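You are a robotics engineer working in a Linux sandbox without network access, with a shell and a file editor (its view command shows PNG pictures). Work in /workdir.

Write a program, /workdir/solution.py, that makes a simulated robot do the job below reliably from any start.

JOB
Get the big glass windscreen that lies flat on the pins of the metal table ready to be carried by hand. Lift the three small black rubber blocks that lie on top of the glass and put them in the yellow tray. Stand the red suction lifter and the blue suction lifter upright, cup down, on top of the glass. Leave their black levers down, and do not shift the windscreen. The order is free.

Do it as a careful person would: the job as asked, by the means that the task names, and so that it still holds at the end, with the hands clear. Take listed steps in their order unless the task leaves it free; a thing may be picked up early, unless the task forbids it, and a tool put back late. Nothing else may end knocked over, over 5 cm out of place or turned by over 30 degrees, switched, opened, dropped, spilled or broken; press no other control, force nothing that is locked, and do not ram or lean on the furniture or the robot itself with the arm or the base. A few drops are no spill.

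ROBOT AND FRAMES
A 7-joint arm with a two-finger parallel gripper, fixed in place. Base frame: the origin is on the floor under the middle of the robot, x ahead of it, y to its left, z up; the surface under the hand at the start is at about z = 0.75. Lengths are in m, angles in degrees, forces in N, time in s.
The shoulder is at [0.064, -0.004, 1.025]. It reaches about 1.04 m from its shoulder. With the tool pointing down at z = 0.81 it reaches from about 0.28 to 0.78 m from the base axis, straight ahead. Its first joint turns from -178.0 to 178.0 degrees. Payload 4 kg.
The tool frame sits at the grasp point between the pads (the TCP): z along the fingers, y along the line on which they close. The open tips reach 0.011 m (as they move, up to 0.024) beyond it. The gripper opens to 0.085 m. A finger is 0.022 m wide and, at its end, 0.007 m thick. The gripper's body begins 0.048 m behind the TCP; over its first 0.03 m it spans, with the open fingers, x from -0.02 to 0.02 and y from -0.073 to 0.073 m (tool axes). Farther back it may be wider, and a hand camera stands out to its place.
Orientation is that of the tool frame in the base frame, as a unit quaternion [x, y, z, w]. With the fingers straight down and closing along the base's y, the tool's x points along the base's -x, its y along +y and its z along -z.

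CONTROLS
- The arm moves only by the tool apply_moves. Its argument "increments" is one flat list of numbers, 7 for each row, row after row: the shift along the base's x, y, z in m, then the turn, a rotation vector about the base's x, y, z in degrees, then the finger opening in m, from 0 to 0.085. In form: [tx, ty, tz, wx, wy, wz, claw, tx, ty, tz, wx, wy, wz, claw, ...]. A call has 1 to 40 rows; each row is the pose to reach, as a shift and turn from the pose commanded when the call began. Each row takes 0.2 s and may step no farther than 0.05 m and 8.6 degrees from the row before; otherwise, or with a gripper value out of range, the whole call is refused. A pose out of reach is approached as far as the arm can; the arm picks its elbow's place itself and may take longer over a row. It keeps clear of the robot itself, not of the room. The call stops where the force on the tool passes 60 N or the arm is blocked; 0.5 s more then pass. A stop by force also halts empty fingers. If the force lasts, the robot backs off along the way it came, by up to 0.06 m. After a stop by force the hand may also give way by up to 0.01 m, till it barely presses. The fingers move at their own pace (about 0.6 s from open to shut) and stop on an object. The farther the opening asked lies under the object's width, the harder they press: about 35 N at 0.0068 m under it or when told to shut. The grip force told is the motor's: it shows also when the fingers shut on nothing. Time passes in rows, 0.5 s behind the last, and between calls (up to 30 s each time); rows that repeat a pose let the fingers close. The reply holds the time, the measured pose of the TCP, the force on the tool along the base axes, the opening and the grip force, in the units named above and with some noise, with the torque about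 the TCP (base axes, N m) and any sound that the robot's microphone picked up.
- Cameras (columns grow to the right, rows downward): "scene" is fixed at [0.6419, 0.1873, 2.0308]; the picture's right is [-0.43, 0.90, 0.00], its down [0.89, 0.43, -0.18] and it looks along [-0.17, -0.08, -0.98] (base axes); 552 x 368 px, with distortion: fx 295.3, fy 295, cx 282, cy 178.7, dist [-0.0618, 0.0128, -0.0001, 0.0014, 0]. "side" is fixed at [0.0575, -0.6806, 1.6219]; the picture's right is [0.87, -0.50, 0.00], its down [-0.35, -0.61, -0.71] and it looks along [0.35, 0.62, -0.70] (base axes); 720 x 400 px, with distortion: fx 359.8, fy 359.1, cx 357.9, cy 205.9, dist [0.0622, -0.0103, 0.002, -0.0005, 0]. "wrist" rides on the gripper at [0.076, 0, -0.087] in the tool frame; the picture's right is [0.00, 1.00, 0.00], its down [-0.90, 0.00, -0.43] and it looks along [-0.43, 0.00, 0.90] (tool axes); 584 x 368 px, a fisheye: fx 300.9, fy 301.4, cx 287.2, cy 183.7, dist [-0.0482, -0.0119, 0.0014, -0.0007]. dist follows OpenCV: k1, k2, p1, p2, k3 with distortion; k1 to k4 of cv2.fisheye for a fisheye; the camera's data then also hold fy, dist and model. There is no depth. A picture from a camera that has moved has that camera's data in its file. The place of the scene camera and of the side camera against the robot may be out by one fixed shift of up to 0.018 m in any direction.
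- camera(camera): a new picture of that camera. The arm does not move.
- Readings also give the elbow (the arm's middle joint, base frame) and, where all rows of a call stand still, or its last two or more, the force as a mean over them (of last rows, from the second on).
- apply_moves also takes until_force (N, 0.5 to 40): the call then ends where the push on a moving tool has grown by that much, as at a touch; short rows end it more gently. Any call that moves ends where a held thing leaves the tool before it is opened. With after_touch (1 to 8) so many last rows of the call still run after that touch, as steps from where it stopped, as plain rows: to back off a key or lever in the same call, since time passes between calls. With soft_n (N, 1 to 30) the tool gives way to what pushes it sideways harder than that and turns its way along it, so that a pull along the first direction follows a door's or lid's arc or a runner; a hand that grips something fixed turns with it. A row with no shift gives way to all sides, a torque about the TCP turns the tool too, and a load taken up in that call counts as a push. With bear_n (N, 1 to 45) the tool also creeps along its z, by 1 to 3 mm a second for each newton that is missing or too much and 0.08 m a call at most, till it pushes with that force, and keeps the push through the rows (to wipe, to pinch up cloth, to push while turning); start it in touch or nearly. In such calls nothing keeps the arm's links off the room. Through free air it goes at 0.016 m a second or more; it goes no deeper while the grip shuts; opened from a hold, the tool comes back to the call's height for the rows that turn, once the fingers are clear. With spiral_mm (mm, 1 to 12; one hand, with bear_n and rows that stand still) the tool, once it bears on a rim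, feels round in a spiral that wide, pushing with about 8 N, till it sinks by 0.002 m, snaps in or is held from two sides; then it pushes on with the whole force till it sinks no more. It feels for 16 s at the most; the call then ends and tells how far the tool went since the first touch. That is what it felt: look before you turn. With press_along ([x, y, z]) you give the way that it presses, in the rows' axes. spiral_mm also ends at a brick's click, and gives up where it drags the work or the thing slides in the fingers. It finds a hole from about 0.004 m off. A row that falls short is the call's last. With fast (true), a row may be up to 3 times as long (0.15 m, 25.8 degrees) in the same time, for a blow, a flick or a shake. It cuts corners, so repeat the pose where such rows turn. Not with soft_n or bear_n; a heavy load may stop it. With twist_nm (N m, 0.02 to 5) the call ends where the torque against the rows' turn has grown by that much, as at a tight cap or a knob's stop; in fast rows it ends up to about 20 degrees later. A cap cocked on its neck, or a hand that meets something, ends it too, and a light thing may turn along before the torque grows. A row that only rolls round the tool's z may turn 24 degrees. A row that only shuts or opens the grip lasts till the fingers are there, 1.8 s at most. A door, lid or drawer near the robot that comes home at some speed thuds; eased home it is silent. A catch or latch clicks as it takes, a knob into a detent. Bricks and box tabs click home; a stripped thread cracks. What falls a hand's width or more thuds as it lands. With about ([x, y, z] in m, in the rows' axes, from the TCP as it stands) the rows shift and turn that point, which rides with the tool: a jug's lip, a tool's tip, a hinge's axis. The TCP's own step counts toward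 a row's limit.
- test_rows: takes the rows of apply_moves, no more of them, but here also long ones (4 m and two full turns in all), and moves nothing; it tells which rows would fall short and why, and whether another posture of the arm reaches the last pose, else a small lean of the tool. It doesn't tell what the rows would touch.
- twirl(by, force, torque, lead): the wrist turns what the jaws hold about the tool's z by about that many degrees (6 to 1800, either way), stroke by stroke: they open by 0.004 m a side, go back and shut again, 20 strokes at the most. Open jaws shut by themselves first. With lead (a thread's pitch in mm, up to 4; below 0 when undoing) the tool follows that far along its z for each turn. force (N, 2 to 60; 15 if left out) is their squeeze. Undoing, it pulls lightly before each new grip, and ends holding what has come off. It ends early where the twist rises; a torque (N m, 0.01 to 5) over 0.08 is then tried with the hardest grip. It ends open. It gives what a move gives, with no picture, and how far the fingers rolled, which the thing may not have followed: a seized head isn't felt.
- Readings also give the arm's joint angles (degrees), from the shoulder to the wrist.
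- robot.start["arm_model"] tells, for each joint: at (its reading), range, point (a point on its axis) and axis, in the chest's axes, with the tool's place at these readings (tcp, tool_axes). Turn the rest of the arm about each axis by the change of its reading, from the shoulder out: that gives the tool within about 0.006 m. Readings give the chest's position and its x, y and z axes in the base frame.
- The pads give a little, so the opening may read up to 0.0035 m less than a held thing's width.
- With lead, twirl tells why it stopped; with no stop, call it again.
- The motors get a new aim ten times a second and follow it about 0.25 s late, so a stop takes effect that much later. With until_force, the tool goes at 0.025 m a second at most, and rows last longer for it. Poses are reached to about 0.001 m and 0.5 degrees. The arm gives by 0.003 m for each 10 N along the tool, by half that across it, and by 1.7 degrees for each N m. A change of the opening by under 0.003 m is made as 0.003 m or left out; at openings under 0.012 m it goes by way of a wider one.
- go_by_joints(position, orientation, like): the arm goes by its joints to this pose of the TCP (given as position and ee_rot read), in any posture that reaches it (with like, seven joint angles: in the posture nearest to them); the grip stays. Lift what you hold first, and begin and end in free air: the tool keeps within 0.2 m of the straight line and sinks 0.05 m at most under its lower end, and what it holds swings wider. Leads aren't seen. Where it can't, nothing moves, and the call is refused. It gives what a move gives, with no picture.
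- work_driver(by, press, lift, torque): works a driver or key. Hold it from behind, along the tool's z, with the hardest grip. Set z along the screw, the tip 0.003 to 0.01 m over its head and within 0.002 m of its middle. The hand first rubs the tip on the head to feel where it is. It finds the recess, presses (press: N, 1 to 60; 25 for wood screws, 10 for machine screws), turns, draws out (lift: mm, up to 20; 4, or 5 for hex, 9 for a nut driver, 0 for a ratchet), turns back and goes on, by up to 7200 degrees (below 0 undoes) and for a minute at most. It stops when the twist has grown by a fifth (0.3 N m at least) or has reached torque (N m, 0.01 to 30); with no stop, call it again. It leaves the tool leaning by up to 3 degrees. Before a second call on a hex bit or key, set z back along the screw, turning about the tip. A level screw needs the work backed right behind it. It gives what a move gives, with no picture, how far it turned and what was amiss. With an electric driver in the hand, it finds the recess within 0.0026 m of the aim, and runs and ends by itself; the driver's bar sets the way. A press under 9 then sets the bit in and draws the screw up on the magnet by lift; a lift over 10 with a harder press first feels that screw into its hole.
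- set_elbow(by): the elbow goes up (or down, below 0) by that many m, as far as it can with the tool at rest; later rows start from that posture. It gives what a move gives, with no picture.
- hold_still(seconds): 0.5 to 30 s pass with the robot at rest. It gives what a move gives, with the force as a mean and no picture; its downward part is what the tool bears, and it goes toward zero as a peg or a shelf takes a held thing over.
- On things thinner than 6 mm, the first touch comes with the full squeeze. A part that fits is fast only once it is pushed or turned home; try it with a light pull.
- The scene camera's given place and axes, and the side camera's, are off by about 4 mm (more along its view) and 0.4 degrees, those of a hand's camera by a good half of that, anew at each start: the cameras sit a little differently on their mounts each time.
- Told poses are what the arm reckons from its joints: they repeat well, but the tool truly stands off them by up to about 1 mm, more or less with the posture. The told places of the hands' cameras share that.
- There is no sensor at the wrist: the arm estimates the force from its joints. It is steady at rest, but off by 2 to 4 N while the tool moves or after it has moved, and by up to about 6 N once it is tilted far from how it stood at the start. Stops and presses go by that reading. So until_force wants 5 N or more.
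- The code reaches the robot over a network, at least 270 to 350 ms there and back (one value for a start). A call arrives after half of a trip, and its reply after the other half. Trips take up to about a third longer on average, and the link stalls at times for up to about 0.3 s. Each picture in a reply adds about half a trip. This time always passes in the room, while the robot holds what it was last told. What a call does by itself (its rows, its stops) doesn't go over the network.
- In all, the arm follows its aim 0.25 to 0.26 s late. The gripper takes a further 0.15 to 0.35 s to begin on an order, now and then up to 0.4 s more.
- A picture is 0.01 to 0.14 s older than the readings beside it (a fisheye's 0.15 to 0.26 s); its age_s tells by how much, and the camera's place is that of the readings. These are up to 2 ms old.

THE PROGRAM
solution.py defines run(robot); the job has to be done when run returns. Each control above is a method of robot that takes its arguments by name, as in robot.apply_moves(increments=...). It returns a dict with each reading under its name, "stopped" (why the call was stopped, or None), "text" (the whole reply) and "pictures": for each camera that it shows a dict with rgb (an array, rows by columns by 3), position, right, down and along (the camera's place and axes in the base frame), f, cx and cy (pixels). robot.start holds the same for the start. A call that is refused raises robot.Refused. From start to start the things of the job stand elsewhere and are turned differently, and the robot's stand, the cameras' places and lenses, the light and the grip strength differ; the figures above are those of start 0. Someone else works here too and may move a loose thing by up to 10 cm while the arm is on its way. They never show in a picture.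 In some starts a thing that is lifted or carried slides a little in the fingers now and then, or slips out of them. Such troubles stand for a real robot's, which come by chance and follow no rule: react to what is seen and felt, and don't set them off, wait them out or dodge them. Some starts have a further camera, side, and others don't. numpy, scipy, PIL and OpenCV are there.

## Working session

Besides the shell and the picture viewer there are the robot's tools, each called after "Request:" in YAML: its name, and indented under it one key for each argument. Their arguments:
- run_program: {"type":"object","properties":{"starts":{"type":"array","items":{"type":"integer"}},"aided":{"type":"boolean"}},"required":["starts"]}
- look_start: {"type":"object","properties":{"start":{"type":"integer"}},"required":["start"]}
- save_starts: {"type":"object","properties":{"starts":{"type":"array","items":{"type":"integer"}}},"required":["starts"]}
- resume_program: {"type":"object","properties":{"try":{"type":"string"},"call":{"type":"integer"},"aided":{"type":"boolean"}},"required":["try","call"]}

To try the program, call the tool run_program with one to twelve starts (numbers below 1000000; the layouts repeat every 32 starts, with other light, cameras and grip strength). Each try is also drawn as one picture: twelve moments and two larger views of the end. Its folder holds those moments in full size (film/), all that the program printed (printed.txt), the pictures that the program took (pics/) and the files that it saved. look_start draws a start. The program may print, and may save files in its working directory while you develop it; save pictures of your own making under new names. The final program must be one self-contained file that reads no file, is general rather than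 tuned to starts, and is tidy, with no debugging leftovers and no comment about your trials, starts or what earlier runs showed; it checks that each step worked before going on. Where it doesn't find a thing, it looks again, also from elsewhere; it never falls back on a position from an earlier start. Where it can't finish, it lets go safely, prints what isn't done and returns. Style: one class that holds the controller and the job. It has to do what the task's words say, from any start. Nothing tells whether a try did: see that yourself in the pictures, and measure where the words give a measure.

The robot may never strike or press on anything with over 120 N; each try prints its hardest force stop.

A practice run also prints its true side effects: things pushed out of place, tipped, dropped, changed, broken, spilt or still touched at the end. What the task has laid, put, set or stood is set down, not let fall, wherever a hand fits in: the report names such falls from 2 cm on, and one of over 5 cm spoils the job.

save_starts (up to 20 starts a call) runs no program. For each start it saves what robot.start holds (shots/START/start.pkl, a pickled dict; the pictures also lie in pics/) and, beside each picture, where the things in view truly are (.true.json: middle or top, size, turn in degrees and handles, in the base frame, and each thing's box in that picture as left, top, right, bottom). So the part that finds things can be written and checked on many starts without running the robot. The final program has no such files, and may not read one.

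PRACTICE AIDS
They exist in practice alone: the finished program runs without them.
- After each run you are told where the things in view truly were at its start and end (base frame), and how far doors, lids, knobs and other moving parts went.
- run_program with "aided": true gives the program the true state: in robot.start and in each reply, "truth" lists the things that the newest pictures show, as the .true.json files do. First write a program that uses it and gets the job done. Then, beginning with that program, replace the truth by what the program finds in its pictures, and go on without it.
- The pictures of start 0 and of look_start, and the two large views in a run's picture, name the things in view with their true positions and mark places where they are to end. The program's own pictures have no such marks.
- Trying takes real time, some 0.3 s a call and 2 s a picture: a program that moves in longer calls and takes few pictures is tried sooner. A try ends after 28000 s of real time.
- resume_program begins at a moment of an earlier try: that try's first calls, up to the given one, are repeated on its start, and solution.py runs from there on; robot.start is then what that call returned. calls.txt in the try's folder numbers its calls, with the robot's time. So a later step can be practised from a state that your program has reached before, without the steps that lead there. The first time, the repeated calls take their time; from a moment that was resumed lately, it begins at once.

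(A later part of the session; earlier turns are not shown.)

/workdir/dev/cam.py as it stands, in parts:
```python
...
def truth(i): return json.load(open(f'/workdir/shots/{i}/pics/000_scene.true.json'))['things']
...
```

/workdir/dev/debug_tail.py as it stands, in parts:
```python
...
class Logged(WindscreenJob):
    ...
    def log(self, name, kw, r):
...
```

```bash
cd /workdir && sed -n 331,760p src.py
```

```text
        length, width, height = BLOCK_SIZE
        self.blocks[surface] = []
        for patch, _ in self.blobs(dark > 0.5, 12):
            level = np.percentile(value[patch], 25)
            if level > 95 or lifters[patch].mean() > 0.1:
                continue
            whole = np.float32(dark * cv2.dilate(np.uint8(patch), np.ones((3, 3))))
            core = np.float32(np.minimum(whole, np.clip((level + 85 - value) / 40, 0, 1)))
            point = self.hit(pic, np.argwhere(core > 0.5).mean(0)[::-1], surface, height / 2)
            if point is None or (surface == "table" and self.covers("tray", point)):
                continue
            area = core.sum() * (np.linalg.norm(point - pic["position"]) / pic["f"]) ** 2
            if not 0.25 < area / (length * width) < 2.2:
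                continue
            fits = []
            for size, seen in product((BLOCK_SIZE, (length, height, width), (width, height, length)), (whole, core)):
                fits.append(self.match(pic, seen, self.block_shape(size), lambda *place: self.resting(surface, *place),
                                       [(*point[:2], yaw) for yaw in range(0, 180, 20)]))
                if fits[-1][1] > 0.95:
                    break
            pose, overlap, in_view = max(fits, key=lambda fit: fit[1])
            if overlap > 0.9 and in_view > 0.8:
                self.blocks[surface].append(pose)
        return self.blocks[surface]

    def look(self, camera="wrist"):
        """Takes a picture and updates the places of the tray and the lifters; returns it and what it shows."""
        pic = self.picture(camera)
        return pic, [name for name in ("tray", *LIFTERS) if name != self.held and self.find(pic, name) is not None]

    # ------------------------------------------------------------------ reach and clearance

    def joints(self, poses):
        """The arm's joint angles for tool poses, with the elbow up."""
        upper, fore, hand = self.links
        side, fingers = poses[..., :3, 0], poses[..., :3, 2]
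        x, y, z = np.moveaxis(poses[..., :3, 3] - hand * fingers - self.shoulder, -1, 0)
        swing = np.arctan2(y, x)
        bend = np.arccos(np.clip((x * x + y * y + z * z - upper ** 2 - fore ** 2) / (2 * upper * fore), -1, 1))
        lean = np.arctan2(np.hypot(x, y), z) - np.arctan2(fore * np.sin(bend), upper + fore * np.cos(bend))
        slant = np.sin(lean + bend)
        forearm = np.stack([slant * np.cos(swing), slant * np.sin(swing), np.cos(lean + bend)], -1)
        elbow_axis = np.stack([-np.sin(swing), np.cos(swing), 0 * swing], -1)
        wrist_axis = np.cross(forearm, fingers)

        def turn(start, end, axis):
            return np.arctan2(np.sum(np.cross(start, end) * axis, -1), np.sum(start * end, -1))

        return np.degrees(np.stack([swing, lean, 0 * swing, bend, turn(elbow_axis, wrist_axis, -forearm),
                                    np.arccos(np.clip(np.sum(forearm * fingers, -1), -1, 1)),
                                    turn(np.cross(fingers, wrist_axis), side, -fingers)], -1))

    def ease(self, poses):
        """By how many degrees the tightest joint stays within its comfortable range; below 0 is out of reach."""
        angles = self.joints(poses)[..., 3:]
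        return np.minimum(angles - (16, -130, 12, -168), (143, 130, 114, 168) - angles).min(-1)

    def obstacles(self, without=()):
        """Upright prisms (pose, half length, half width, rounding, bottom, top, sag) round all that is in the way."""
        def fixed(centre):
            return self.glass @ self.frame((*centre, 0.0))

        prisms = [(fixed(centre), 0.0, 0.0, ROLLER_RADIUS, 0.0, STOPS_Z + 0.01, 0.0) for centre in ROLLERS]
        prisms += [(fixed(centre), *POST_HALF, 0.0, 0.0, STOPS_Z, 0.0) for centre in POSTS]
        prisms.append((fixed(RAIL), *RAIL_HALF, 0.0, 0.0, RAIL_Z, 0.0))
        prisms.append((self.frame(self.shoulder), 0.0, 0.0, COLUMN_RADIUS, -1.0, COLUMN_RADIUS, 0.0))
        if "glass" not in without:
            prisms.append((self.glass, *GLASS_HALF, 0.0, GLASS_Z - 0.01, GLASS_Z, GLASS_SAG))
        for name, pose in self.things.items():
            if name in without or name == self.held:
                continue
            if name == "tray":
                for side, wall in product((-1, 1), np.eye(2)):
                    middle = pose @ self.frame((*(side * wall * TRAY_HALF * 0.98), 0.0))
                    prisms.append((middle, *((1 - wall) * TRAY_HALF), 0.004, -1.0, TRAY_RIM, 0.0))
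            else:
                prisms.append((pose, 0.0, 0.0, CUP_RADIUS, 0.0, 0.03, 0.0))
                prisms.append((pose, BAR_HALF, BAR_RADIUS, 0.0, 0.0, BAR_HEIGHT + BAR_RADIUS, 0.0))
                prisms.append((pose @ self.frame((0.0, -0.04, 0.0)), 0.014, 0.04, 0.0, 0.0, 0.045, 0.0))
        length, width, _ = BLOCK_SIZE
        prisms += [(pose, length / 2, width / 2, 0.0, 0.0, width, 0.0) for pose in sum(self.blocks.values(), [])]
        return prisms

    def clearance(self, poses, opening, prisms, load=None):
        """The least distance from the hand and its load to the prisms, for each tool pose."""
        half, tip = opening / 2, self.tip_reach(opening)
        balls = [(0.0, 0.0, z, 0.046) for z in np.arange(-0.095, -0.3, -0.035)]
        balls += [(0.0, 0.0, -0.31, 0.07), (*LENS, 0.022)]
        for side in (-1, 1):
            balls += [(0.0, side * (half + 0.003), tip - 0.011, 0.011), (0.0, side * (half + 0.01), -0.012, 0.016),
                      (0.0, side * (half + 0.018), -0.038, 0.02), (0.0, side * 0.05, -0.065, 0.026),
                      (0.06, side * 0.025, -0.16, 0.035)]
        balls = np.array(balls) if load is None else np.vstack([balls, load])
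        centres = np.einsum("...ij,bj->...bi", poses[..., :3, :3], balls[:, :3]) + poses[..., None, :3, 3]
        least = np.full(poses.shape[:-2], np.inf)
        for pose, half_x, half_y, rounding, bottom, top, sag in prisms:
            x, y, z = np.moveaxis(self.inward(pose, centres), -1, 0)
            beside = np.hypot(np.maximum(abs(x) - half_x, 0), np.maximum(abs(y) - half_y, 0)) - rounding
            beyond = abs(z + sag * y * y - (top + bottom) / 2) - (top - bottom) / 2
            distance = np.hypot(np.maximum(beside, 0), np.maximum(beyond, 0))
            least = np.minimum(least, (distance - balls[:, 3]).min(-1))
        return least

    # ------------------------------------------------------------------ paths

    def to_polar(self, pose):
        """(swing, radius, height, roll, tilt x, tilt y) of a tool pose about the shoulder's upright axis."""
        x, y, _ = pose[:3, 3] - self.shoulder
        turn = Rotation.from_matrix((pose @ FINGERS_DOWN)[:3, :3])
        yaw = 2 * np.degrees(np.arctan2(*turn.as_quat()[2:]))
        tilt = (Rotation.from_rotvec(-yaw * UP, degrees=True) * turn).as_rotvec(degrees=True)
        swing, last_joint = np.degrees(np.arctan2(y, x)), self.joints(pose)[6]
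        roll = last_joint + (yaw - swing - last_joint + 180) % 360 - 180
        return np.array([swing, np.hypot(x, y), pose[2, 3], roll, *tilt[:2]])

    def from_polar(self, polar):
        swing, radius, height, roll, tilt_x, tilt_y = np.asarray(polar, float).T
        poses = np.tile(np.eye(4), (len(swing), 1, 1))
        turn = Rotation.from_rotvec(np.outer(swing + roll, UP), degrees=True)
        poses[:, :3, :3] = (turn * Rotation.from_rotvec(np.c_[tilt_x, tilt_y, 0 * roll], degrees=True)).as_matrix()
        poses[:, :3, 3] = np.c_[self.shoulder[0] + radius * np.cos(np.radians(swing)),
                                self.shoulder[1] + radius * np.sin(np.radians(swing)), height]
        return poses @ FINGERS_DOWN

    def path(self, keys, step=0.035):
        """Tool poses, one for each row, that lead round the shoulder through polar key poses."""
        rows = []
        for start, end in zip(keys, keys[1:]):
            change = end - start
            length = np.linalg.norm([np.radians(change[0]) * max(start[1], end[1]), *change[1:3]])
            angle = np.linalg.norm([change[0] + change[3], *change[4:]])
            count = int(np.ceil(max(length / step, angle / 6.5, 1e-3)))
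            rows.extend(start + np.outer(np.arange(1, count + 1) / count, change))
        return self.from_polar(rows)

    def route(self, start, goal, opening, load=None, without=()):
        """Polar key poses of a way that is within reach and clear of everything, or None."""
        ends = np.array([start, goal])
        prisms = self.obstacles(without)
        room, ease = self.clearance(ends, opening, prisms, load), min(self.ease(ends).min() - 1, 2)
        hang = 0.03 if load is None else max(0.03, (load[:, 3] - load[:, :3] @ start[2, :3]).max())

        def climb(pose, height, radius, aside):
            if pose[2, 3] > height - 0.01:
                top = self.to_polar(pose)
                return [self.to_polar(pose), np.r_[top[0], min(top[1], radius), top[2:]]]
            rise = height - pose[2, 3]
            away = -self.glass[:3, 0] * (aside if rise > 0.12 else 0.0)
            keys = [self.to_polar(self.shifted(pose, shift)) for shift in
                    (0 * UP, away + 0.25 * rise * UP, away + 0.6 * rise * UP, away + rise * UP)]
            keys[-1][1] = min(keys[-1][1], radius)
            return keys

        ways = [[self.to_polar(start), self.to_polar(goal)]]
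        for extra, radius, aside in product((0.0, 0.05, 0.1), (1.0, 0.7, 0.6, 0.5, 0.4), (0.0, 0.03)):
            height = STOPS_Z + 0.04 + hang + extra
            ways.append(climb(start, height, radius, aside) + climb(goal, height, radius, aside)[::-1])
        best, best_spare = None, -1.0
        for keys in ways:
            poses = self.path(keys, 0.02)
            if self.ease(poses).min() < ease:
                continue
            from_ends = np.linalg.norm(poses[:, None, :3, 3] - ends[:, :3, 3], axis=-1)
            wanted = np.minimum((room + 0.2 * from_ends).min(1), 0.027)
            clear = self.clearance(poses, opening, prisms, load)
            spare = (clear - wanted).min()
            if spare > -0.002:
                return keys
            if spare > best_spare and clear.min() > min(0.006, room.min() - 0.002):
                best, best_spare = keys, spare
        return best

    # ------------------------------------------------------------------ moving

    @property
    def pose(self):
        pose = np.eye(4)
        pose[:3, :3] = Rotation.from_quat(self.reading["ee_rot"]).as_matrix()
        pose[:3, 3] = self.reading["position"]
        return pose

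    def send(self, poses, **options):
        """Drives through tool poses, one a row. Returns why the arm stopped early, or None."""
        poses = np.asarray(poses)
        for part in np.array_split(poses, -(-len(poses) // 25)):
            now = self.pose
            turns = Rotation.from_matrix(part[:, :3, :3] @ now[:3, :3].T).as_rotvec(degrees=True)
            rows = np.c_[part[:, :3, 3] - now[:3, 3], turns, np.full(len(part), self.grip)]
            self.reading = self.robot.apply_moves(increments=rows.ravel().tolist(), **options)
            if self.held and self.reading["opening"] < 0.007:
                self.lose()
            if self.reading["stopped"] or self.gap(self.pose, part[-1])[0] > 0.012:
                return self.reading["stopped"] or "fell short"
        return None

    def lose(self):
        """Notes where a thing that left the fingers is likely to lie, and raises the setback."""
        name, self.held, self.load, self.grip = self.held, None, None, FULL_OPENING / 2
        point = self.pose[:3, 3]
        below = self.resting("glass" if self.covers("glass", point) else "table", *point[:2])
        if name in LIFTERS:
            self.things[name] = below
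        else:
            self.lost_block = below
        raise RuntimeError(f"the {self.label(name)} slipped out of the fingers")

    def slide(self, goal, step=0.02, **options):
        """A short move straight to a tool pose. Returns why the arm stopped early, or None."""
        return self.send([*self.path([self.to_polar(self.pose), self.to_polar(goal)], step), goal], **options)

        self.grip = opening
        self.send([self.pose] * 3)

    def swing_to(self, goal):
        """Goes through free air by the joints, into the elbow-up posture."""
        self.reading = self.robot.go_by_joints(position=goal[:3, 3].tolist(), like=self.joints(goal).tolist(),
                                               orientation=Rotation.from_matrix(goal[:3, :3]).as_quat().tolist())

    def travel(self, goal):
        """Takes the hand and its load to a tool pose by a clear way."""
        keys = self.route(self.pose, goal, max(self.grip, self.reading["opening"]), self.load)
        if keys is None:
            raise RuntimeError("no clear way was found")
        stop = self.send([*self.path(keys, 0.028 if self.held else 0.04), goal])
        distance, angle = self.gap(self.pose, goal)
        if stop or distance > 0.008 or angle > 4:
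            raise RuntimeError(f"the arm didn't arrive ({stop})")

    def view(self, patch, half, distance):
        """Looks down on a rectangle (its pose and half sizes) from where the fingers hide the least of it."""
        x, y, _ = patch[:3, 3] - self.shoulder
        swing = np.degrees(np.arctan2(y, x))
        poses = self.from_polar([(swing, 0.0, 0.0, roll, tilt_x, tilt_y) for roll, tilt_x, tilt_y in
                                 product(range(-150, 151, 15), (-20, -10, 0, 10, 20), (-30, -20, -10, 0, 10))])
        sights = poses @ self.frame(LENS, tilt=(0.0, -SIGHT_PITCH))
        shift = patch[:3, 3] - sights[:, :3, 3] - distance * sights[:, :3, 2]
        poses, sights = self.shifted(poses, shift), self.shifted(sights, shift)
        outline = self.outward(patch, self.corners((-half[0], half[0]), (-half[1], half[1]), (0.0,)))
        x, y, z = np.moveaxis((outline - sights[:, None, :3, 3]) @ sights[:, :3, :3], -1, 0)
        angles = np.degrees(np.stack([np.arctan2(y, np.hypot(x, z)), np.arctan2(x, z)], -1))
        hidden = np.maximum(abs(angles) - SIGHT_HALF, 0).sum(-1).mean(-1)
        slant = np.degrees(np.arccos(-sights[:, 2, 2].clip(-1, 1)))
        merit = self.merit(poses, self.grip, self.obstacles(), self.load) - slant / 25 - hidden / 4 - self.effort(poses)
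        for pose in poses[np.argsort(-merit)[:8]]:
            if self.ease(pose) > 0 and self.route(self.pose, pose, self.grip, self.load) is not None:
                self.travel(pose)
                return self.look()
        return self.look()

    def withdraw(self):
        """Takes the hand up into free air and the arm into its elbow-up posture."""
        rest = self.from_polar([(self.to_polar(self.pose)[0], 0.45, FREE_Z, 0.0, 0.0, -15.0)])[0]
        keys = self.route(self.pose, rest, self.grip, self.load)
        if keys is None or self.send(self.path(keys)):
            self.slide(self.shifted(self.pose, (FREE_Z - self.pose[2, 3]) * UP), until_force=2 * TOUCH_N)
        if self.pose[2, 3] > FREE_Z - 0.04:
            self.swing_to(rest)

    def recover(self, setback):
        """Reports a setback, gets the hand clear and makes the next try come in from another side."""
        print(f"Setback: {setback}.")
        self.bias = self.frame(yaw=137.0)[:2, :2] @ self.bias if self.bias.any() else np.array([0.0, 1.5])
        self.withdraw()

    # ------------------------------------------------------------------ choosing grips and places

    def merit(self, poses, opening, prisms, load=None):
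        """0 for tool poses with reach and room to spare, less where they are tight, far less where they fail."""
        ease, room = self.ease(poses), self.clearance(poses, opening, prisms, load)
        return np.minimum(ease / 15 - 1, 0) + 2 * np.minimum(room / 0.03 - 1, 0) - 100 * ((ease < 0) | (room < 0.002))

    def effort(self, poses):
        """A small cost for turning the hand, which keeps a choice from changing, and for leaning against the bias."""
        cosine = (np.einsum("...ij,ij->...", poses[..., :3, :3], self.pose[:3, :3]) - 1) / 2
        angle = np.degrees(np.arccos(cosine.clip(-1, 1)))
        return angle / 600 + 0.15 * (angle > 6) - poses[..., :2, 2] @ self.bias

    def block_grips(self):
        """Tool poses in a block's frame, across its narrow side and just over the surface, and their costs."""
        grips, costs = [], []
        for yaw, lean in product((0, 180), range(-35, 36, 5)):
            height = 0.002 + 0.011 * np.sin(np.radians(abs(lean)))
            tips = self.frame((0.0, 0.0, height), yaw, (0.0, lean)) @ FINGERS_DOWN
            grips.append(self.backed(tips, self.tip_reach(BLOCK_SIZE[1]) - 0.001))
            costs.append((lean / 25) ** 2)
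        return np.array(grips), np.array(costs)

    def lifter_grips(self):
        """Tool poses in a lifter's frame, across the middle of its bar, and their costs."""
        grips, costs = [], []
        leans = [(0, 0), *product((10, 20, 25, 30), range(0, 360, 15))]
        for (lean, way), side in product(leans, (-1, 1)):
            way, slant = np.radians(way), np.radians(lean)
            fingers = np.array([np.sin(slant) * np.cos(way), np.sin(slant) * np.sin(way), -np.cos(slant)])
            closing = side * np.cross(fingers, (1.0, 0.0, 0.0)) / np.hypot(*fingers[1:])
            grip = self.frame(BAR_HEIGHT * UP)
            grip[:3, :3] = np.c_[np.cross(closing, fingers), closing, fingers]
            grips.append(self.backed(grip, -0.002))
            costs.append(0.5 * fingers[0] ** 2 + 2.5 * fingers[1] ** 2)
        return np.array(grips), np.array(costs)

    def tray_spots(self):
        """Poses for a block on the tray's floor, and their costs."""
        spots = list(product(np.linspace(-0.056, 0.056, 5), np.linspace(-0.036, 0.036, 3), range(0, 360, 15)))
        poses = np.array([self.things["tray"] @ self.frame((x, y, TRAY_FLOOR), yaw) for x, y, yaw in spots])
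        costs = np.zeros(len(spots))
        for block in self.blocks["tray"]:
            costs += np.maximum(0, 0.052 - np.linalg.norm(poses[:, :3, 3] - block[:3, 3], axis=1)) / 0.012
        return poses, costs

    def glass_spots(self, name):
        """Poses for a lifter on the glass, best well in from the edge and to its own side, and their costs."""
        others = [self.things[other][:3, 3] for other in LIFTERS if other != name and other in self.things]
        own = self.inward(self.glass, self.things[name][:3, 3])[1]
        side = np.sign(own - (self.inward(self.glass, others[0])[1] if others else 0.0))
        spots = list(product(np.arange(0.1, 0.25, 0.02), np.arange(-0.26, 0.27, 0.04)))
        turns = np.array([self.frame(yaw=yaw) for yaw in range(0, 360, 15)])
        poses = np.array([self.on_glass(depth - GLASS_HALF[0], y) for depth, y in spots])
        costs = np.array([((0.24 - depth) / 0.07) ** 2 + ((y - 0.18 * side) / 0.1) ** 2 for depth, y in spots])
        for other in others:
            costs += 100 * (np.linalg.norm(poses[:, :3, 3] - other, axis=1) < 0.2)
        return (poses[:, None] @ turns).reshape(-1, 4, 4), np.repeat(costs, len(turns))

    def choose(self, thing, grips, spots, item):
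        """The best grip and spot with a clear way between them. thing is None once the hand holds it."""
        (grips, grip_costs), (spots, spot_costs) = grips, spots
        prisms = self.obstacles((item["name"], "glass"))
        merits = -grip_costs
        if thing is not None:
            picks = thing @ grips
            hovers = self.backed(picks, item["standoff"])
            below = () if thing[2, 3] < GLASS_Z - 0.1 else ("glass",)
            near = self.obstacles((item["name"], *below))
            merits = merits - self.effort(picks) + np.min([self.merit(poses, item["opening"], near) for poses in
                                                           (picks, (picks + hovers) / 2, hovers)], 0)
        kept = np.argsort(-merits)[:60]
        places = spots @ grips[kept, None]
        ease = np.minimum(self.ease(places), self.ease(self.shifted(places, HOVER * UP)))
        merits = merits[kept, None] - spot_costs + np.minimum(ease / 15 - 1, 0) - 100 * (ease < 0)
        options = []
        for index, row, merit in zip(kept, places, merits):
            best = np.argsort(-merit)[:150]
            room = self.clearance(row[best], item["release"], prisms, self.carried(item, grips[index]))
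            total = merit[best] + 2 * np.minimum(room / 0.025 - 1, 0) - 100 * (room < 0.002)
            options += [(total[i], index, row[best[i]]) for i in np.argsort(-total)[:3 if thing is not None else 12]]
        for total, index, place in sorted(options, key=lambda option: -option[0])[:60]:
            start = self.pose if thing is None else self.shifted(thing @ grips[index], LIFT * UP)
            if total > -50 and self.route(start, self.shifted(place, HOVER * UP), item["release"],
                                          self.carried(item, grips[index]), (item["name"],)) is not None:
                return grips[index], place
        raise RuntimeError(f"no way to carry the {self.label(item['name'])} was found")

    def carried(self, item, grip):
        """The balls round an item, in the frame of the tool that holds it."""
        return np.c_[self.inward(grip, item["balls"][:, :3]), item["balls"][:, 3]]

    @staticmethod
    def label(name):
        return f"{name} lifter" if name in LIFTERS else name

    # ------------------------------------------------------------------ picking and placing

    def pick(self, item, thing, locate, grips, spots):
        """Closes in on a thing while locate(last pose) finds it unmoved, grips it and lifts it. Returns the grip."""
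        label = self.label(item["name"])
        self.grip = item["opening"]
        for looks in range(TRIES):
            grip, _ = self.choose(thing, grips, spots(), item)
            hover = self.backed(thing @ grip, item["standoff"])
            distance, angle = self.gap(self.pose, hover)
            if not looks or distance > 0.025 or angle > 20:
                self.travel(hover)
                thing = locate(thing)
                continue
            self.send(self.path([self.to_polar(pose) for pose in (
                self.pose, self.backed(thing @ grip, 0.075), self.backed(thing @ grip, item["guard"]))], 0.02))
            before, thing = thing, locate(thing)
            distance, angle = self.gap(before, thing)
            if distance < 0.007 and angle < 8:
                break
            self.slide(hover)
        else:
            raise RuntimeError(f"the {label} keeps moving")
        goal = thing @ grip
        if self.slide(goal, 0.005, until_force=TOUCH_N + 2) and self.gap(self.pose, goal)[0] > 0.004:
            self.slide(hover)
            raise RuntimeError(f"the fingers met something on the way to the {label}")
        self.set_grip(0.0)
        if not item["widths"][0] < self.reading["opening"] < item["widths"][1]:
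            self.set_grip(item["opening"])
            self.slide(hover)
            raise RuntimeError(f"the fingers missed the {label}")
        grip = np.linalg.inv(thing) @ self.pose
        self.held, self.load = item["name"], self.carried(item, grip)
        self.slide(self.shifted(self.pose, LIFT * UP), 0.008)
        return grip

    def set_down(self, item, lowest):
        """Lowers the held thing towards a height of the TCP until it rests, lets go and draws back."""
        above = self.pose
        if not self.slide(self.shifted(above, (lowest - above[2, 3]) * UP), 0.004, until_force=TOUCH_N):
            self.slide(above)
            raise RuntimeError(f"nothing bore the {self.label(self.held)}")
        self.held = self.load = None
        self.set_grip(item["release"])
        self.slide(self.backed(self.pose, 0.06), 0.012)

    def deliver(self, item, bring):
        """Sets the held thing down where bring() takes it; failing that, back where it was taken from."""
        origin = self.pose
        for _ in range(ROUNDS):
            try:
                return self.set_down(item, bring()[2, 3] - 0.02)
            except self.setbacks as setback:
                if not self.held:
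                    raise
                self.recover(setback)
        try:
            self.travel(origin)
        finally:
            if self.held:
                self.set_down(item, TABLE_Z)
        raise RuntimeError(f"the {self.label(item['name'])} couldn't be placed")

    def move_block(self, surface):
        """Takes one of the blocks that were last seen on a surface into the tray."""
        item = {"name": "block", "widths": (0.008, 0.022), "opening": 0.046, "release": 0.03, "standoff": 0.09,
                "guard": 0.035, "balls": np.array([(x, 0.0, BLOCK_SIZE[2] / 2, 0.011) for x in (-0.008, 0.008)])}
```

```bash
cd /workdir && sed -n 761,920p src.py; cat dev/build.sh; cat dev/debug_tail.py
```

```text
        def locate(before):
            found = self.find_blocks(self.look()[0], surface)
            if not found:
                raise RuntimeError("the block isn't where it was")
            block = found.pop(np.argmin([self.gap(pose, before)[0] for pose in found]))
            return block if self.gap(block, before)[1] < 90 else block @ self.frame(yaw=180)

        def bring():
            self.search("tray")
            tray = self.things["tray"]
            _, place = self.choose(None, (grip[None], np.zeros(1)), self.tray_spots(), item)
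            self.travel(self.shifted(place, HOVER * UP))
            if not self.tray_stays(tray):
                raise RuntimeError("the tray has moved")
            return place

        grip = self.pick(item, self.blocks[surface].pop(0), locate, self.block_grips(), self.tray_spots)
        self.deliver(item, bring)

    def tray_stays(self, tray):
        """Whether what the hand camera shows of the tray fits a pose."""
        pic = self.picture()
        height, width = pic["open"].shape
        drawn = self.draw(pic, self.tray_shape(), tray, np.array([0, 0, width, height]))
        return self.overlap(drawn, self.coloured(pic, "tray"), pic["open"] * (pic["hsv"][..., 2] > 70)) > 0.86

    def move_lifter(self, name):
        """Takes a lifter by its bar and stands it on the glass."""
        balls = [(*point, 0.016) for point in self.ring(0.045, 0.015, 12)]
        balls += [(0.0, -0.068, 0.039, 0.017), (-0.047, 0.0, BAR_HEIGHT, 0.013), (0.047, 0.0, BAR_HEIGHT, 0.013)]
        item = {"name": name, "widths": (0.016, 0.027), "opening": 0.052, "release": 0.046, "standoff": 0.11,
                "guard": 0.05, "balls": np.array(balls)}

        def locate(_):
            if name not in self.look()[1]:
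                raise RuntimeError(f"the {name} lifter isn't where it was")
            return self.things[name]

        def bring():
            _, place = self.choose(None, (grip[None], np.zeros(1)), spots, item)
            self.travel(self.shifted(place, HOVER * UP))
            self.things[name] = place @ np.linalg.inv(grip)
            return place

        spots = self.glass_spots(name)
        grip = self.pick(item, self.things[name], locate, self.lifter_grips(), lambda: spots)
        self.deliver(item, bring)

    # ------------------------------------------------------------------ the job

    def survey(self):
        """Finds the windscreen from above its near edge, and the things round it."""
        first = [self.prepare(self.reading["pictures"][camera]) for camera in ("scene", "wrist")]
        pics = []
        side = 1 if self.pose[1, 3] > 0 else -1
        for radius, height in ((0.47, 1.2), (0.55, 1.16), (0.4, 1.24)):
            for swing in (32 * side, 0, -32 * side):
                self.swing_to(self.from_polar([(swing, radius, height, 0, 0, -20)])[0])
                pics.append(self.picture())
            side = -side
            self.glass = self.find_glass(pics)
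            if self.glass is not None:
                break
        else:
            raise LookupError("the windscreen wasn't found")
        for pic, name in product(first + pics, ("tray", *LIFTERS)):
            self.find(pic, name)

    def areas(self, surface):
        """The arguments of views that together cover what the arm reaches of the glass or the table."""
        if surface == "glass":
            return [(self.on_glass(x, y), (0.1, 0.24), 0.32) for x, y in
                    ((-0.33, -0.02), (-0.3, 0.25), (-0.3, -0.25))]
        return [(self.glass @ self.frame((-0.64, y, TABLE_Z)), (0.12, 0.24), 0.4) for y in (0.0, 0.35, 0.7, -0.35, -0.7)]

    def search(self, name):
        """Brings the tray or a lifter into the hand camera's view, looking wider if it isn't where it was."""
        def views():
            half, distance = (TRAY_HALF, 0.36) if name == "tray" else ((0.08, 0.08), 0.33)
            if name in self.things:
                yield self.things[name], half, distance
            if self.find(self.picture("scene"), name) is not None:
                yield self.things[name], half, distance
            for area in self.areas("table") + self.areas("glass"):
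                yield area

        for view in views():
            pic, shown = self.view(*view)
            if name in shown and self.gap(self.things[name], view[0])[0] > 0.06:
                pic, shown = self.view(self.things[name], (0.08, 0.08), 0.36)
            if name in shown:
                if name == "tray":
                    self.find_blocks(pic, "tray")
                return
        raise LookupError(f"the {self.label(name)} wasn't found")

    def search_block(self):
        """Looks for a block outside the tray; returns the surface that it lies on."""
        views = self.areas("glass") + self.areas("table")
        if self.lost_block is not None:
            views.insert(0, (self.lost_block, (0.08, 0.08), 0.33))
            self.lost_block = None
        for view in views:
            pic, _ = self.view(*view)
            surface = "glass" if view[0][2, 3] > GLASS_Z - 0.1 else "table"
            if self.find_blocks(pic, surface):
                return surface
        raise LookupError("no further block was found")

    def is_done(self, part):
        """Looks whether the tray holds all blocks, or whether a lifter stands on the glass."""
        self.search(part)
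        if part == "tray":
            return len(self.blocks["tray"]) >= BLOCK_COUNT
        return self.things[part][2, 3] > GLASS_Z - 0.1

    def work_on(self, part):
        """Works on a part of the job until it is seen to be done; returns whether it is."""
        for _ in range(TRIES):
            try:
                if self.is_done(part):
                    return True
                if part == "tray":
                    self.move_block(self.search_block())
                else:
                    self.move_lifter(part)
                self.bias = np.zeros(2)
            except self.setbacks as setback:
                self.recover(setback)
                if isinstance(setback, LookupError):
                    break
        return False

    def run(self):
        done = dict.fromkeys(("tray", *LIFTERS), False)
        try:
            self.survey()
            for lap in range(ROUNDS):
                for part in done:
                    done[part] = self.work_on(part)
                if lap and all(done.values()):
                    break
            self.withdraw()
        except self.setbacks as setback:
            print(f"Stopped: {setback}.")
        if not done["tray"]:
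            print(f"Not done: only {len(self.blocks['tray'])} of the {BLOCK_COUNT} blocks were seen in the tray.")
        for name in LIFTERS:
            if not done[name]:
                print(f"Not done: the {name} lifter wasn't seen standing on the glass.")
        if all(done.values()):
            print("Done: the blocks lie in the tray and both lifters stand on the glass.")


def run(robot):
    WindscreenJob(robot).run()
#!/bin/bash
cd /workdir
if [ "$1" = debug ]; then cat src.py dev/debug_tail.py > solution.py; else cp src.py solution.py; fi
python -m py_compile solution.py && python -m pyflakes src.py 2>/dev/null; wc -l solution.py


# ---------------------------------------------------------------- debugging wrapper (development only)
class Logged(WindscreenJob):
    def __init__(self, robot):
        job = self

        class Proxy:
            start, Refused = robot.start, robot.Refused

            def __getattr__(self, name):
                def call(**kw):
                    r = getattr(robot, name)(**kw)
                    job.log(name, kw, r)
                    return r
                return call
        self.last = {}
        super().__init__(Proxy())

    def note(self, *words):
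        print(f"[{self.reading['time_s']:.0f}]", *words)

    def log(self, name, kw, r):
        if "position" in r:
            skip = ("text", "time_s", "position", "ee_rot", "force", "mean force", "torque", "opening", "grip_force", "joint angles", "elbow", "chest position", "chest axes", "truth", "pictures", "joints allow a turn about the tool's z of")
            extra = {k: v for k, v in r.items() if k not in skip and v is not None}
            opts = {k: v for k, v in kw.items() if k not in ("increments", "position", "orientation", "like")}
            print(f"[{r['time_s']:.0f}]   at", r["position"], "F", r.get("mean force", r["force"]), "o", r["opening"], r["grip_force"], "q", r["joint angles"], name, opts, extra)
        if "truth" in r:
            pose = self.pose
            if "position" in r:
                pose[:3, :3] = Rotation.from_quat(r["ee_rot"]).as_matrix()
                pose[:3, 3] = r["position"]
            for t in r["truth"]:
                if "centre" in t and "size" in t and self.held and np.linalg.norm(np.array(t["centre"]) - pose[:3, 3]) < 0.08:
                    print("        truth in hand", t["name"], self.inward(pose, t["centre"]).round(4), t.get("tilt"), t.get("foot_top_z"))

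    def find_glass(self, pics):
        g = super().find_glass(pics)
        self.note("glass", None if g is None else g[:2, 3].round(4))
        return g

    def match(self, *a, **k):
        fit = super().match(*a, **k)
        self.fits.append((fit[0][:3, 3].round(4).tolist(), round(float(np.degrees(np.arctan2(fit[0][1, 0], fit[0][0, 0]))), 1), round(float(fit[1]), 3), round(float(fit[2]), 2)))
        return fit

    def find(self, pic, name):
        self.fits = []
        r = super().find(pic, name)
        if self.fits:
            self.note("  see", name, r is not None, self.fits)
        return r

    def find_blocks(self, pic, surface):
        self.fits = []
        r = super().find_blocks(pic, surface)
        self.note("  see blocks", surface, len(r), self.fits)
        return r

    def choose(self, thing, grips, spots, item):
        grip, place = super().choose(thing, grips, spots, item)
        self.note("choice", item["name"], None if thing is None else self.to_polar(thing @ grip).round(2).tolist(), self.to_polar(place).round(2).tolist())
        self.place = place
        return grip, place

    def tray_stays(self, tray):
        keep = self.overlap
        self.overlap = lambda *a: (self.note("tray stays", keep(*a)), keep(*a))[1]
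        r = super().tray_stays(tray)
        del self.overlap
        return r

        if opening and self.grip == 0 and hasattr(self, "place"):
            self.note("release at", round(self.pose[2, 3] - self.place[2, 3], 4), self.reading["force"])
        super().set_grip(opening)


def run(robot):
    import contextlib, sys, traceback
    with open("log.txt", "w") as f, contextlib.redirect_stdout(f):
        try:
            Logged(robot).run()
        except Exception:
            traceback.print_exc(file=f)
            raise
    for line in open("log.txt"):
        if line.startswith(("Setback", "Done", "Not done", "Stopped")):
            print(line.strip()[:90])
```

```bash
cd /workdir && ls runs; grep -n -i -B12 -A12 "setback" runs/007_start13/log.txt | head -80
```

```text
003_start0
004_start0
004_start1
005_start1
005_start2
005_start3
005_start4
006_start10
006_start11
006_start12
006_start5
006_start6
006_start7
006_start8
006_start9
007_start13
007_start14
007_start15
007_start16
007_start17
007_start18
007_start19
007_start20
007_start21
007_start22
007_start23
007_start24
137-[187] choice red None [15.1, 0.76, 1.06, 147.97, -6.88, 29.26]
138-[191]   at [0.4473, 0.28, 1.1119] F [0.2, 0.3, -5.8] o 0.0213 38.0 q [34.1, 33.6, -37.9, 62.3, 44.5, 107.8, 40.0] apply_moves {} {}
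139-[195]   at [0.7897, 0.1971, 1.1077] F [-1.81, -0.42, -4.68] o 0.0213 37.8 q [8.3, 51.4, -49.0, 31.9, 55.3, 80.7, 131.4] apply_moves {} {}
140-[200]   at [0.7897, 0.1973, 1.0581] F [-2.2, 0.8, -2.4] o 0.0213 37.4 q [4.5, 51.9, -50.4, 43.1, 57.4, 73.5, 124.8] apply_moves {'until_force': 7.0} {'stopped': "stopped in row 16: the force on the tool changed by as much as was asked; the commanded pose now lies on the row's line, as far along as the tool got", 'stopped in row 16': "the force on the tool changed by as much as was asked; the commanded pose now lies on the row's line, as far along as the tool got"}
141-[200] release at -0.0005 [-2.2, 0.8, -2.4]
142-[201]   at [0.7897, 0.1974, 1.058] F [-2.11, 0.6, -1.46] o 0.0463 0.0 q [4.6, 51.9, -50.4, 43.0, 57.4, 73.5, 124.9] apply_moves {} {}
143-[204]   at [0.7591, 0.1994, 1.1105] F [-1.2, -1.3, -2.7] o 0.0463 0.0 q [5.0, 47.0, -51.0, 42.7, 55.1, 78.2, 125.6] apply_moves {} {}
144-[210]   at [0.4458, 0.1088, 1.1724] F [-0.5, 0.7, -2.1] o 0.0463 0.2 q [-119.8, -30.4, -97.3, 64.6, -24.2, 108.2, 96.2] apply_moves {} {}
145-[216]   at [0.695, 0.1788, 1.1898] F [-3.2, -0.7, -1.0] o 0.0463 0.2 q [-146.6, -47.5, -91.5, 32.4, -70.0, 102.4, -11.0] apply_moves {} {}
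146-[216]   see tray False [([0.354, -0.1748, 0.75], -178.1, 0.966, 0.34)]
147-[216]   see red True [([0.8368, 0.2301, 0.75], 132.2, 0.485, 1.0), ([0.7889, 0.1943, 0.9745], 164.9, 0.972, 1.0)]
148-[220]   at [0.705, -0.101, 1.1485] F [-0.9, 0.9, -1.0] o 0.0463 0.0 q [-175.3, -51.1, -89.8, 34.3, -80.1, 108.3, 20.3] apply_moves {} {'out of reach, approached as far as the arm can': 'row 9 (row 9: joint 1 at its end (1 is at the shoulder); short by 0.02 m and 0.0 degrees)'}
149:Setback: the arm didn't arrive (fell short).
150-[222]   at [0.5041, -0.0689, 1.1998] F [1.3, -0.6, -1.3] o 0.0463 0.1 q [-140.0, -33.3, -76.3, 69.8, -46.0, 102.6, 37.6] apply_moves {} {}
151-[229]   at [0.5045, -0.0702, 1.1997] F [-2.3, -0.8, 0.5] o 0.0463 0.1 q [-11.7, 8.4, -3.1, 71.0, 0.4, 85.6, -0.4] go_by_joints {} {}
152-[234]   at [0.3467, -0.5733, 0.9811] F [-0.2, 0.4, -1.2] o 0.0463 0.1 q [-65.5, 46.6, 6.9, 48.5, -14.8, 82.0, 72.0] apply_moves {} {}
153-[234]   see tray True [([0.3792, -0.1562, 0.75], 90.6, 0.947, 0.78)]
154-[234]   see blue True [([0.3961, -0.5764, 0.75], 92.3, 0.967, 1.0)]
155-[234] choice blue [-59.69, 0.67, 0.83, -26.07, 29.22, 6.78] [-9.79, 0.76, 1.06, -94.19, 28.57, 9.51]
156-[240]   at [0.345, -0.5926, 0.9291] F [-0.9, -0.5, -1.0] o 0.0525 0.0 q [-74.5, 55.7, 9.9, 46.3, -37.9, 84.9, 0.8] apply_moves {} {}
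157-[240]   see tray False [([0.3533, -0.1753, 0.75], 3.0, 0.895, 0.57)]
158-[240]   see blue True [([0.3954, -0.5753, 0.75], 91.0, 0.967, 1.0)]
159-[240] choice blue [-59.69, 0.67, 0.83, -27.33, 29.22, 6.78] [-9.79, 0.76, 1.06, -94.19, 28.57, 9.51]
160-[243]   at [0.3725, -0.5816, 0.8776] F [-3.4, -0.9, 0.1] o 0.0525 0.0 q [-71.7, 56.5, 9.3, 54.5, -39.1, 75.1, 2.3] apply_moves {} {}
161-[243]   see tray False [([0.3591, -0.1732, 0.75], 0.1, 0.787, 0.29)]
```

```bash
cd /workdir && cat > dev/q.py <<'E'
import re,glob,sys,numpy as np
for f in sorted(glob.glob(sys.argv[1]+'/log.txt')+glob.glob(sys.argv[1]+'/printed.txt')):
    qs=[eval(m) for m in re.findall(r' q (\[[^\]]*\])',open(f).read())]
    if not qs: continue
    q=np.array(qs)
    print(f.split('/')[1],len(q),'j1',q[:,0].min(),q[:,0].max(),'j2min',q[:,1].min(),'j3',q[:,2].min(),q[:,2].max(),'n>60',(abs(q[:,2])>60).sum())
E
python dev/q.py 'runs/00[5-7]*'; cat runs/007_start13/calls.txt | sed -n 55,80p; cat dev/t3.py | head -80
```

```text
005_start1 73 j1 -57.3 29.0 j2min -8.4 j3 -27.3 36.0 n>60 0
005_start2 552 j1 -97.6 66.0 j2min -15.0 j3 -56.9 21.8 n>60 0
005_start3 80 j1 -71.8 80.0 j2min -10.4 j3 -32.3 26.8 n>60 0
005_start4 78 j1 -83.8 33.5 j2min -7.9 j3 -25.7 39.8 n>60 0
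006_start10 204 j1 -98.6 83.8 j2min -12.0 j3 -58.6 34.3 n>60 0
006_start11 73 j1 -78.6 71.2 j2min -12.1 j3 -49.3 4.0 n>60 0
006_start12 75 j1 -92.0 77.0 j2min -15.9 j3 -31.1 28.0 n>60 0
006_start5 70 j1 -66.9 58.4 j2min -8.4 j3 -59.2 18.3 n>60 0
006_start6 83 j1 -52.3 90.1 j2min -19.3 j3 -64.6 35.1 n>60 1
006_start7 89 j1 -51.2 69.7 j2min -16.7 j3 -48.1 44.0 n>60 0
006_start8 74 j1 -126.9 34.5 j2min -17.8 j3 -77.8 35.0 n>60 5
006_start9 117 j1 -85.6 56.8 j2min -18.7 j3 -63.8 35.7 n>60 1
007_start13 79 j1 -175.3 43.1 j2min -51.1 j3 -97.3 9.9 n>60 5
007_start14 75 j1 -52.4 64.1 j2min -5.1 j3 -16.1 57.4 n>60 0
007_start15 74 j1 -59.8 51.5 j2min -16.3 j3 -17.1 39.4 n>60 0
007_start16 72 j1 -66.5 40.8 j2min -14.4 j3 -35.4 33.0 n>60 0
007_start17 73 j1 -34.8 97.2 j2min -13.4 j3 -4.7 49.2 n>60 0
007_start18 70 j1 -79.9 40.6 j2min -11.6 j3 -50.5 5.7 n>60 0
007_start19 76 j1 -88.1 53.1 j2min -19.7 j3 -40.3 34.3 n>60 0
007_start20 78 j1 -88.7 56.4 j2min -3.3 j3 -37.5 31.4 n>60 0
007_start21 73 j1 -57.7 38.9 j2min -16.6 j3 -39.9 49.0 n>60 0
007_start22 74 j1 -75.8 29.8 j2min 3.9 j3 -45.3 39.2 n>60 0
007_start23 69 j1 -118.6 67.1 j2min -22.2 j3 -69.0 11.5 n>60 2
007_start24 71 j1 -80.6 70.3 j2min -13.2 j3 -33.8 36.8 n>60 0
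55 126.6 s apply_moves
56 128.4 s apply_moves
57 133.7 s apply_moves
58 134.0 s camera
59 138.5 s apply_moves
60 142.2 s apply_moves
61 142.5 s camera
62 146.6 s apply_moves
63 148.5 s apply_moves
64 150.8 s apply_moves
65 153.7 s apply_moves
66 154.0 s camera
67 160.0 s apply_moves
68 164.5 s apply_moves
69 168.9 s apply_moves
70 169.3 s camera
71 175.2 s apply_moves
72 175.6 s camera
73 178.3 s apply_moves
74 178.7 s camera
75 182.4 s apply_moves
76 184.7 s apply_moves
77 186.6 s apply_moves
78 191.2 s apply_moves
79 195.4 s apply_moves
80 199.5 s apply_moves
import sys,time; sys.path.insert(0,'/workdir')
from cam import *
import solution as S
from scipy.spatial.transform import Rotation
np.set_printoptions(suppress=True,linewidth=200)
class R: pass
def setpose(J,T): J.reading=dict(J.reading,position=T[:3,3].tolist(),ee_rot=Rotation.from_matrix(T[:3,:3]).as_quat().tolist())
for i in range(32):
    r=R(); r.start=start(i); J=S.WindscreenJob(r); notes=[]; J.note=lambda *a: notes.append(a)
    if i<3: print(J.joints(J.pose).round(1),r.start['joint angles'],J.links,J.shoulder)
    T=truth(i); W=[t for t in T if 'windscreen' in t['name']][0]['centre']; J.glass=J.frame((*W[:2],0))
    L=sorted([t for t in T if t['name']=='suction lifter'],key=lambda t:-t['centre'][1])
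    for n,t in zip(S.LIFTERS,L): J.things[n]=J.frame((*t['centre'][:2],0.75),t['yaw'])
    t=[t for t in T if 'top' in t][0]; J.things['tray']=J.frame((*t['top'][:2],0.75),t['yaw'])
    setpose(J,J.from_polar([(0,0.47,1.2,0,0,-20)])[0])
    size=S.BLOCK_SIZE
    item = {"name": "block", "width": size[1], "opening": size[1] + 0.028, "release": size[1] + 0.012,"standoff": 0.09, "guard": size[2] + 0.01, "balls": np.array([(x, 0.0, size[2] / 2, 0.011) for x in (-0.008, 0.008)])}
    print('---',i)
    for b in [t for t in T if 'block' in t['name']]:
        t0=time.time()
        try: g,p=J.choose(J.resting('glass',*b['centre'][:2]),J.block_grips(size),J.tray_spots(),item); J.blocks.append((p@np.linalg.inv(g),size)); 
        except RuntimeError as e: print('FAIL',e); continue
        if notes[-1][1]<-1.2: print('  B',*notes[-1][1:-1],round(time.time()-t0,1))
    balls = [(*point, 0.016) for point in J.ring(0.045, 0.015, 12)]+[(0.0, -0.068, 0.039, 0.017), (-0.047, 0.0, .086, 0.013), (0.047, 0.0, .086, 0.013)]
    for n in S.LIFTERS:
        item = {"name": n, "opening": 0.052, "release": 0.046,"standoff": 0.11, "guard": 0.04, "balls": np.array(balls)}
        t0=time.time()
        try: g,p=J.choose(J.things[n],J.lifter_grips(),J.glass_spots(n),item); J.things[n]=p@np.linalg.inv(g); print('  L',*notes[-1][1:],round(time.time()-t0,1))
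        except RuntimeError as e: print('FAIL',e)
```

```bash
cd /workdir && cat dev/cam.py dev/rp.py; cd dev && python - <<'E'
from cam import *
np.set_printoptions(suppress=True,linewidth=200)
for i in range(32):
    T=truth(i); W=[t for t in T if 'windscreen' in t['name']][0]['centre']
    L=sorted([t for t in T if t['name']=='suction lifter'],key=lambda t:-t['centre'][1])
    t=[t for t in T if 'top' in t][0]
    B=[b for b in T if 'block' in b['name']]
    print(i,np.round(W[:2],3),'L',[(round(l['centre'][0],2),round(l['centre'][1],2),round(l['yaw'])) for l in L],'T',np.round(t['top'][:2],2),round(t['yaw']),'B',[(round(b['centre'][0],2),round(b['centre'][1],2)) for b in B])
E
```

```text
import numpy as np,cv2,json,pickle
def project(c,P):
    P=np.asarray(P,float); d=P-np.asarray(c['position'])
    x=d@np.asarray(c['right']); y=d@np.asarray(c['down']); z=d@np.asarray(c['along']); k=c['dist']
    if c['model']=='fisheye':
        r=np.hypot(x,y)+1e-12; t=np.arctan2(r,z); td=t*(1+k[0]*t**2+k[1]*t**4+k[2]*t**6+k[3]*t**8)
        u,v=x/r*td,y/r*td
        u=np.where(t>1.3,1e3,u)
    else:
        x,y=x/z,y/z; r2=x*x+y*y; s=1+k[0]*r2+k[1]*r2**2+k[4]*r2**3
        u=x*s+2*k[2]*x*y+k[3]*(r2+2*x*x); v=y*s+k[2]*(r2+2*y*y)+2*k[3]*x*y
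        u=np.where((z<0)|(r2>3),1e3,u)
    return np.stack([c['f']*u+c['cx'],c['fy']*v+c['cy']],-1)
def rays(c,uv):
    uv=np.asarray(uv,float).reshape(-1,1,2); K=np.array([[c['f'],0,c['cx']],[0,c['fy'],c['cy']],[0,0,1.]])
    n=(cv2.fisheye.undistortPoints if c['model']=='fisheye' else cv2.undistortPoints)(uv,K,np.array(c['dist'],float)).reshape(-1,2)
    d=n[:,:1]*np.asarray(c['right'])+n[:,1:]*np.asarray(c['down'])+np.asarray(c['along'])
    return d/np.linalg.norm(d,axis=1,keepdims=True)
def onplane(c,uv,z):
    d=rays(c,uv); p=np.asarray(c['position']); return p+d*((z-p[2])/d[:,2:])
def tri(obs):
    A=np.zeros((3,3)); b=np.zeros(3)
    for c,uv in obs:
        d=rays(c,uv)[0]; M=np.eye(3)-np.outer(d,d); A+=M; b+=M@np.asarray(c['position'])
    p=np.linalg.solve(A,b); return p,[np.round(project(c,p)-uv,1) for c,uv in obs]
def load(f):
    c=json.load(open(f+'.json')); c['rgb']=cv2.imread(f+'.png')[:,:,::-1].copy(); return c
def start(i): return pickle.load(open(f'/workdir/shots/{i}/start.pkl','rb'))
def truth(i): return json.load(open(f'/workdir/shots/{i}/pics/000_scene.true.json'))['things']
def rect(c,P):
    uv=project(c,P).astype(np.float32); return cv2.remap(c['rgb'],uv[...,0],uv[...,1],cv2.INTER_LINEAR)
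"""Replay helper: pictures of a run with the readings that go with them."""
import sys,re,glob,json,ast; sys.path.insert(0,'/workdir'); sys.path.insert(0,'/workdir/dev')
from cam import *
import src as S
from scipy.spatial.transform import Rotation
np.set_printoptions(suppress=True,linewidth=200,precision=4)
class R:
    class Refused(Exception): pass
def job(i):
    r=R(); r.start=start(i%32); J=S.WindscreenJob(r)
    W=[t for t in truth(i%32) if 'windscreen' in t['name']][0]['centre']; J.glass=J.frame((*W[:2],0)); return J
def setpose(J,T,opening=None):
    J.reading=dict(J.reading,position=T[:3,3].tolist(),ee_rot=Rotation.from_matrix(T[:3,:3]).as_quat().tolist())
    if opening is not None: J.reading['opening']=opening
def wrist(J,f,opening):
    c=load(f); C=np.array([c['right'],c['down'],c['along']]).T
    s=J.robot.start; w=s['pictures']['wrist']; R0=Rotation.from_quat(s['ee_rot']).as_matrix()
    A=R0.T@np.array([w['right'],w['down'],w['along']]).T; l=R0.T@(np.array(w['position'])-s['position'])
    T=np.eye(4); T[:3,:3]=Rotation.from_matrix(C@A.T).as_matrix(); T[:3,3]=np.array(c['position'])-T[:3,:3]@l
    setpose(J,T,opening); return J.prepare(c)
0 [0.977 0.056] L [(0.43, 0.42, -69), (0.32, -0.39, 0)] T [ 0.29 -0.13] 16 B [(0.63, 0.02), (0.65, 0.12), (0.61, -0.1)]
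1 [1.027 0.106] L [(0.31, 0.29, 159), (0.42, -0.41, 161)] T [ 0.34 -0.16] -79 B [(0.68, 0.07), (0.7, 0.17), (0.66, -0.05)]
2 [1.027 0.106] L [(0.33, 0.5, -104), (0.33, -0.35, -50)] T [0.34 0.07] 26 B [(0.68, 0.07), (0.7, 0.17), (0.66, -0.05)]
3 [1.028 0.156] L [(0.44, 0.33, -1), (0.32, -0.44, -109)] T [ 0.38 -0.01] 65 B [(0.68, 0.12), (0.7, 0.22), (0.66, -0.0)]
4 [ 0.977 -0.094] L [(0.3, -0.02, -133), (0.27, -0.76, 124)] T [ 0.27 -0.26] -69 B [(0.63, -0.13), (0.65, -0.03), (0.61, -0.25)]
5 [1.027 0.106] L [(0.42, 0.51, -121), (0.38, -0.31, 64)] T [ 0.4  -0.03] 79 B [(0.68, 0.07), (0.7, 0.17), (0.66, -0.05)]
6 [0.977 0.106] L [(0.34, 0.41, 10), (0.28, -0.26, 15)] T [0.33 0.08] -105 B [(0.63, 0.07), (0.65, 0.17), (0.61, -0.05)]
7 [1.027 0.056] L [(0.4, 0.4, -84), (0.34, -0.19, -27)] T [0.33 0.07] 13 B [(0.68, 0.02), (0.7, 0.12), (0.66, -0.1)]
8 [0.977 0.156] L [(0.31, 0.21, -97), (0.26, -0.39, -27)] T [ 0.28 -0.14] 43 B [(0.63, 0.12), (0.65, 0.22), (0.61, 0.0)]
9 [0.977 0.106] L [(0.34, 0.37, -115), (0.4, -0.29, -9)] T [ 0.3  -0.02] -134 B [(0.63, 0.07), (0.65, 0.17), (0.61, -0.05)]
10 [1.028 0.156] L [(0.49, 0.53, 179), (0.38, -0.34, 138)] T [0.34 0.13] -80 B [(0.68, 0.12), (0.7, 0.22), (0.66, -0.0)]
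11 [0.977 0.106] L [(0.32, 0.46, -176), (0.31, -0.19, -179)] T [0.27 0.23] -59 B [(0.63, 0.07), (0.65, 0.17), (0.61, -0.05)]
12 [0.977 0.056] L [(0.36, 0.44, -54), (0.25, -0.33, -61)] T [0.3  0.12] -2 B [(0.63, 0.02), (0.65, 0.12), (0.61, -0.1)]
13 [1.027 0.056] L [(0.31, 0.25, 79), (0.4, -0.58, 93)] T [ 0.38 -0.16] 92 B [(0.68, 0.02), (0.7, 0.12), (0.66, -0.1)]
14 [0.977 0.106] L [(0.34, 0.53, 67), (0.41, -0.28, 0)] T [0.35 0.19] -74 B [(0.63, 0.07), (0.65, 0.17), (0.61, -0.05)]
15 [1.027 0.106] L [(0.41, 0.08, -24), (0.43, -0.42, -5)] T [ 0.33 -0.12] -14 B [(0.68, 0.07), (0.7, 0.17), (0.66, -0.05)]
16 [1.027 0.106] L [(0.33, 0.46, -72), (0.39, -0.38, -150)] T [ 0.33 -0.04] -154 B [(0.68, 0.07), (0.7, 0.17), (0.66, -0.05)]
17 [0.977 0.106] L [(0.32, 0.39, 144), (0.33, -0.2, 45)] T [0.3  0.16] -131 B [(0.63, 0.07), (0.65, 0.17), (0.61, -0.05)]
18 [1.028 0.156] L [(0.41, 0.22, -35), (0.49, -0.55, -61)] T [ 0.4  -0.01] 108 B [(0.68, 0.12), (0.7, 0.22), (0.66, -0.0)]
19 [0.978 0.156] L [(0.27, 0.43, -97), (0.25, -0.36, 32)] T [0.32 0.05] -3 B [(0.63, 0.12), (0.65, 0.22), (0.61, 0.0)]
20 [0.977 0.056] L [(0.35, 0.32, 92), (0.29, -0.5, 95)] T [ 0.32 -0.24] -162 B [(0.63, 0.02), (0.65, 0.12), (0.61, -0.1)]
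21 [1.028 0.156] L [(0.41, 0.36, 58), (0.34, -0.47, 63)] T [0.33 0.06] 101 B [(0.68, 0.12), (0.7, 0.22), (0.66, -0.0)]
22 [0.977 0.056] L [(0.36, 0.37, -83), (0.38, -0.57, 138)] T [ 0.33 -0.31] 150 B [(0.63, 0.02), (0.65, 0.12), (0.61, -0.1)]
23 [0.977 0.106] L [(0.38, 0.45, 145), (0.26, -0.15, 81)] T [0.31 0.05] -5 B [(0.63, 0.07), (0.65, 0.17), (0.61, -0.05)]
24 [0.977 0.056] L [(0.28, 0.28, -26), (0.44, -0.58, -37)] T [ 0.33 -0.16] -13 B [(0.63, 0.02), (0.65, 0.12), (0.61, -0.1)]
25 [0.977 0.056] L [(0.4, 0.47, -137), (0.37, -0.21, -35)] T [0.3  0.12] -153 B [(0.63, 0.02), (0.65, 0.12), (0.61, -0.1)]
26 [1.027 0.106] L [(0.44, 0.34, 141), (0.41, -0.26, -100)] T [0.32 0.02] -107 B [(0.68, 0.07), (0.7, 0.17), (0.66, -0.05)]
27 [ 0.977 -0.094] L [(0.4, -0.06, 23), (0.33, -0.73, -176)] T [ 0.28 -0.28] 140 B [(0.63, -0.13), (0.65, -0.03), (0.61, -0.25)]
28 [0.977 0.106] L [(0.28, 0.31, -92), (0.38, -0.64, -112)] T [ 0.3  -0.17] -15 B [(0.63, 0.07), (0.65, 0.17), (0.61, -0.05)]
29 [0.977 0.056] L [(0.3, -0.01, 86), (0.36, -0.55, -26)] T [ 0.34 -0.32] -63 B [(0.63, 0.02), (0.65, 0.12), (0.61, -0.1)]
30 [1.028 0.156] L [(0.31, 0.69, -15), (0.31, -0.07, -10)] T [0.37 0.18] 17 B [(0.68, 0.12), (0.7, 0.22), (0.66, -0.0)]
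31 [0.977 0.056] L [(0.32, 0.22, 145), (0.25, -0.56, -142)] T [ 0.3  -0.31] 92 B [(0.63, 0.02), (0.65, 0.12), (0.61, -0.1)]
```

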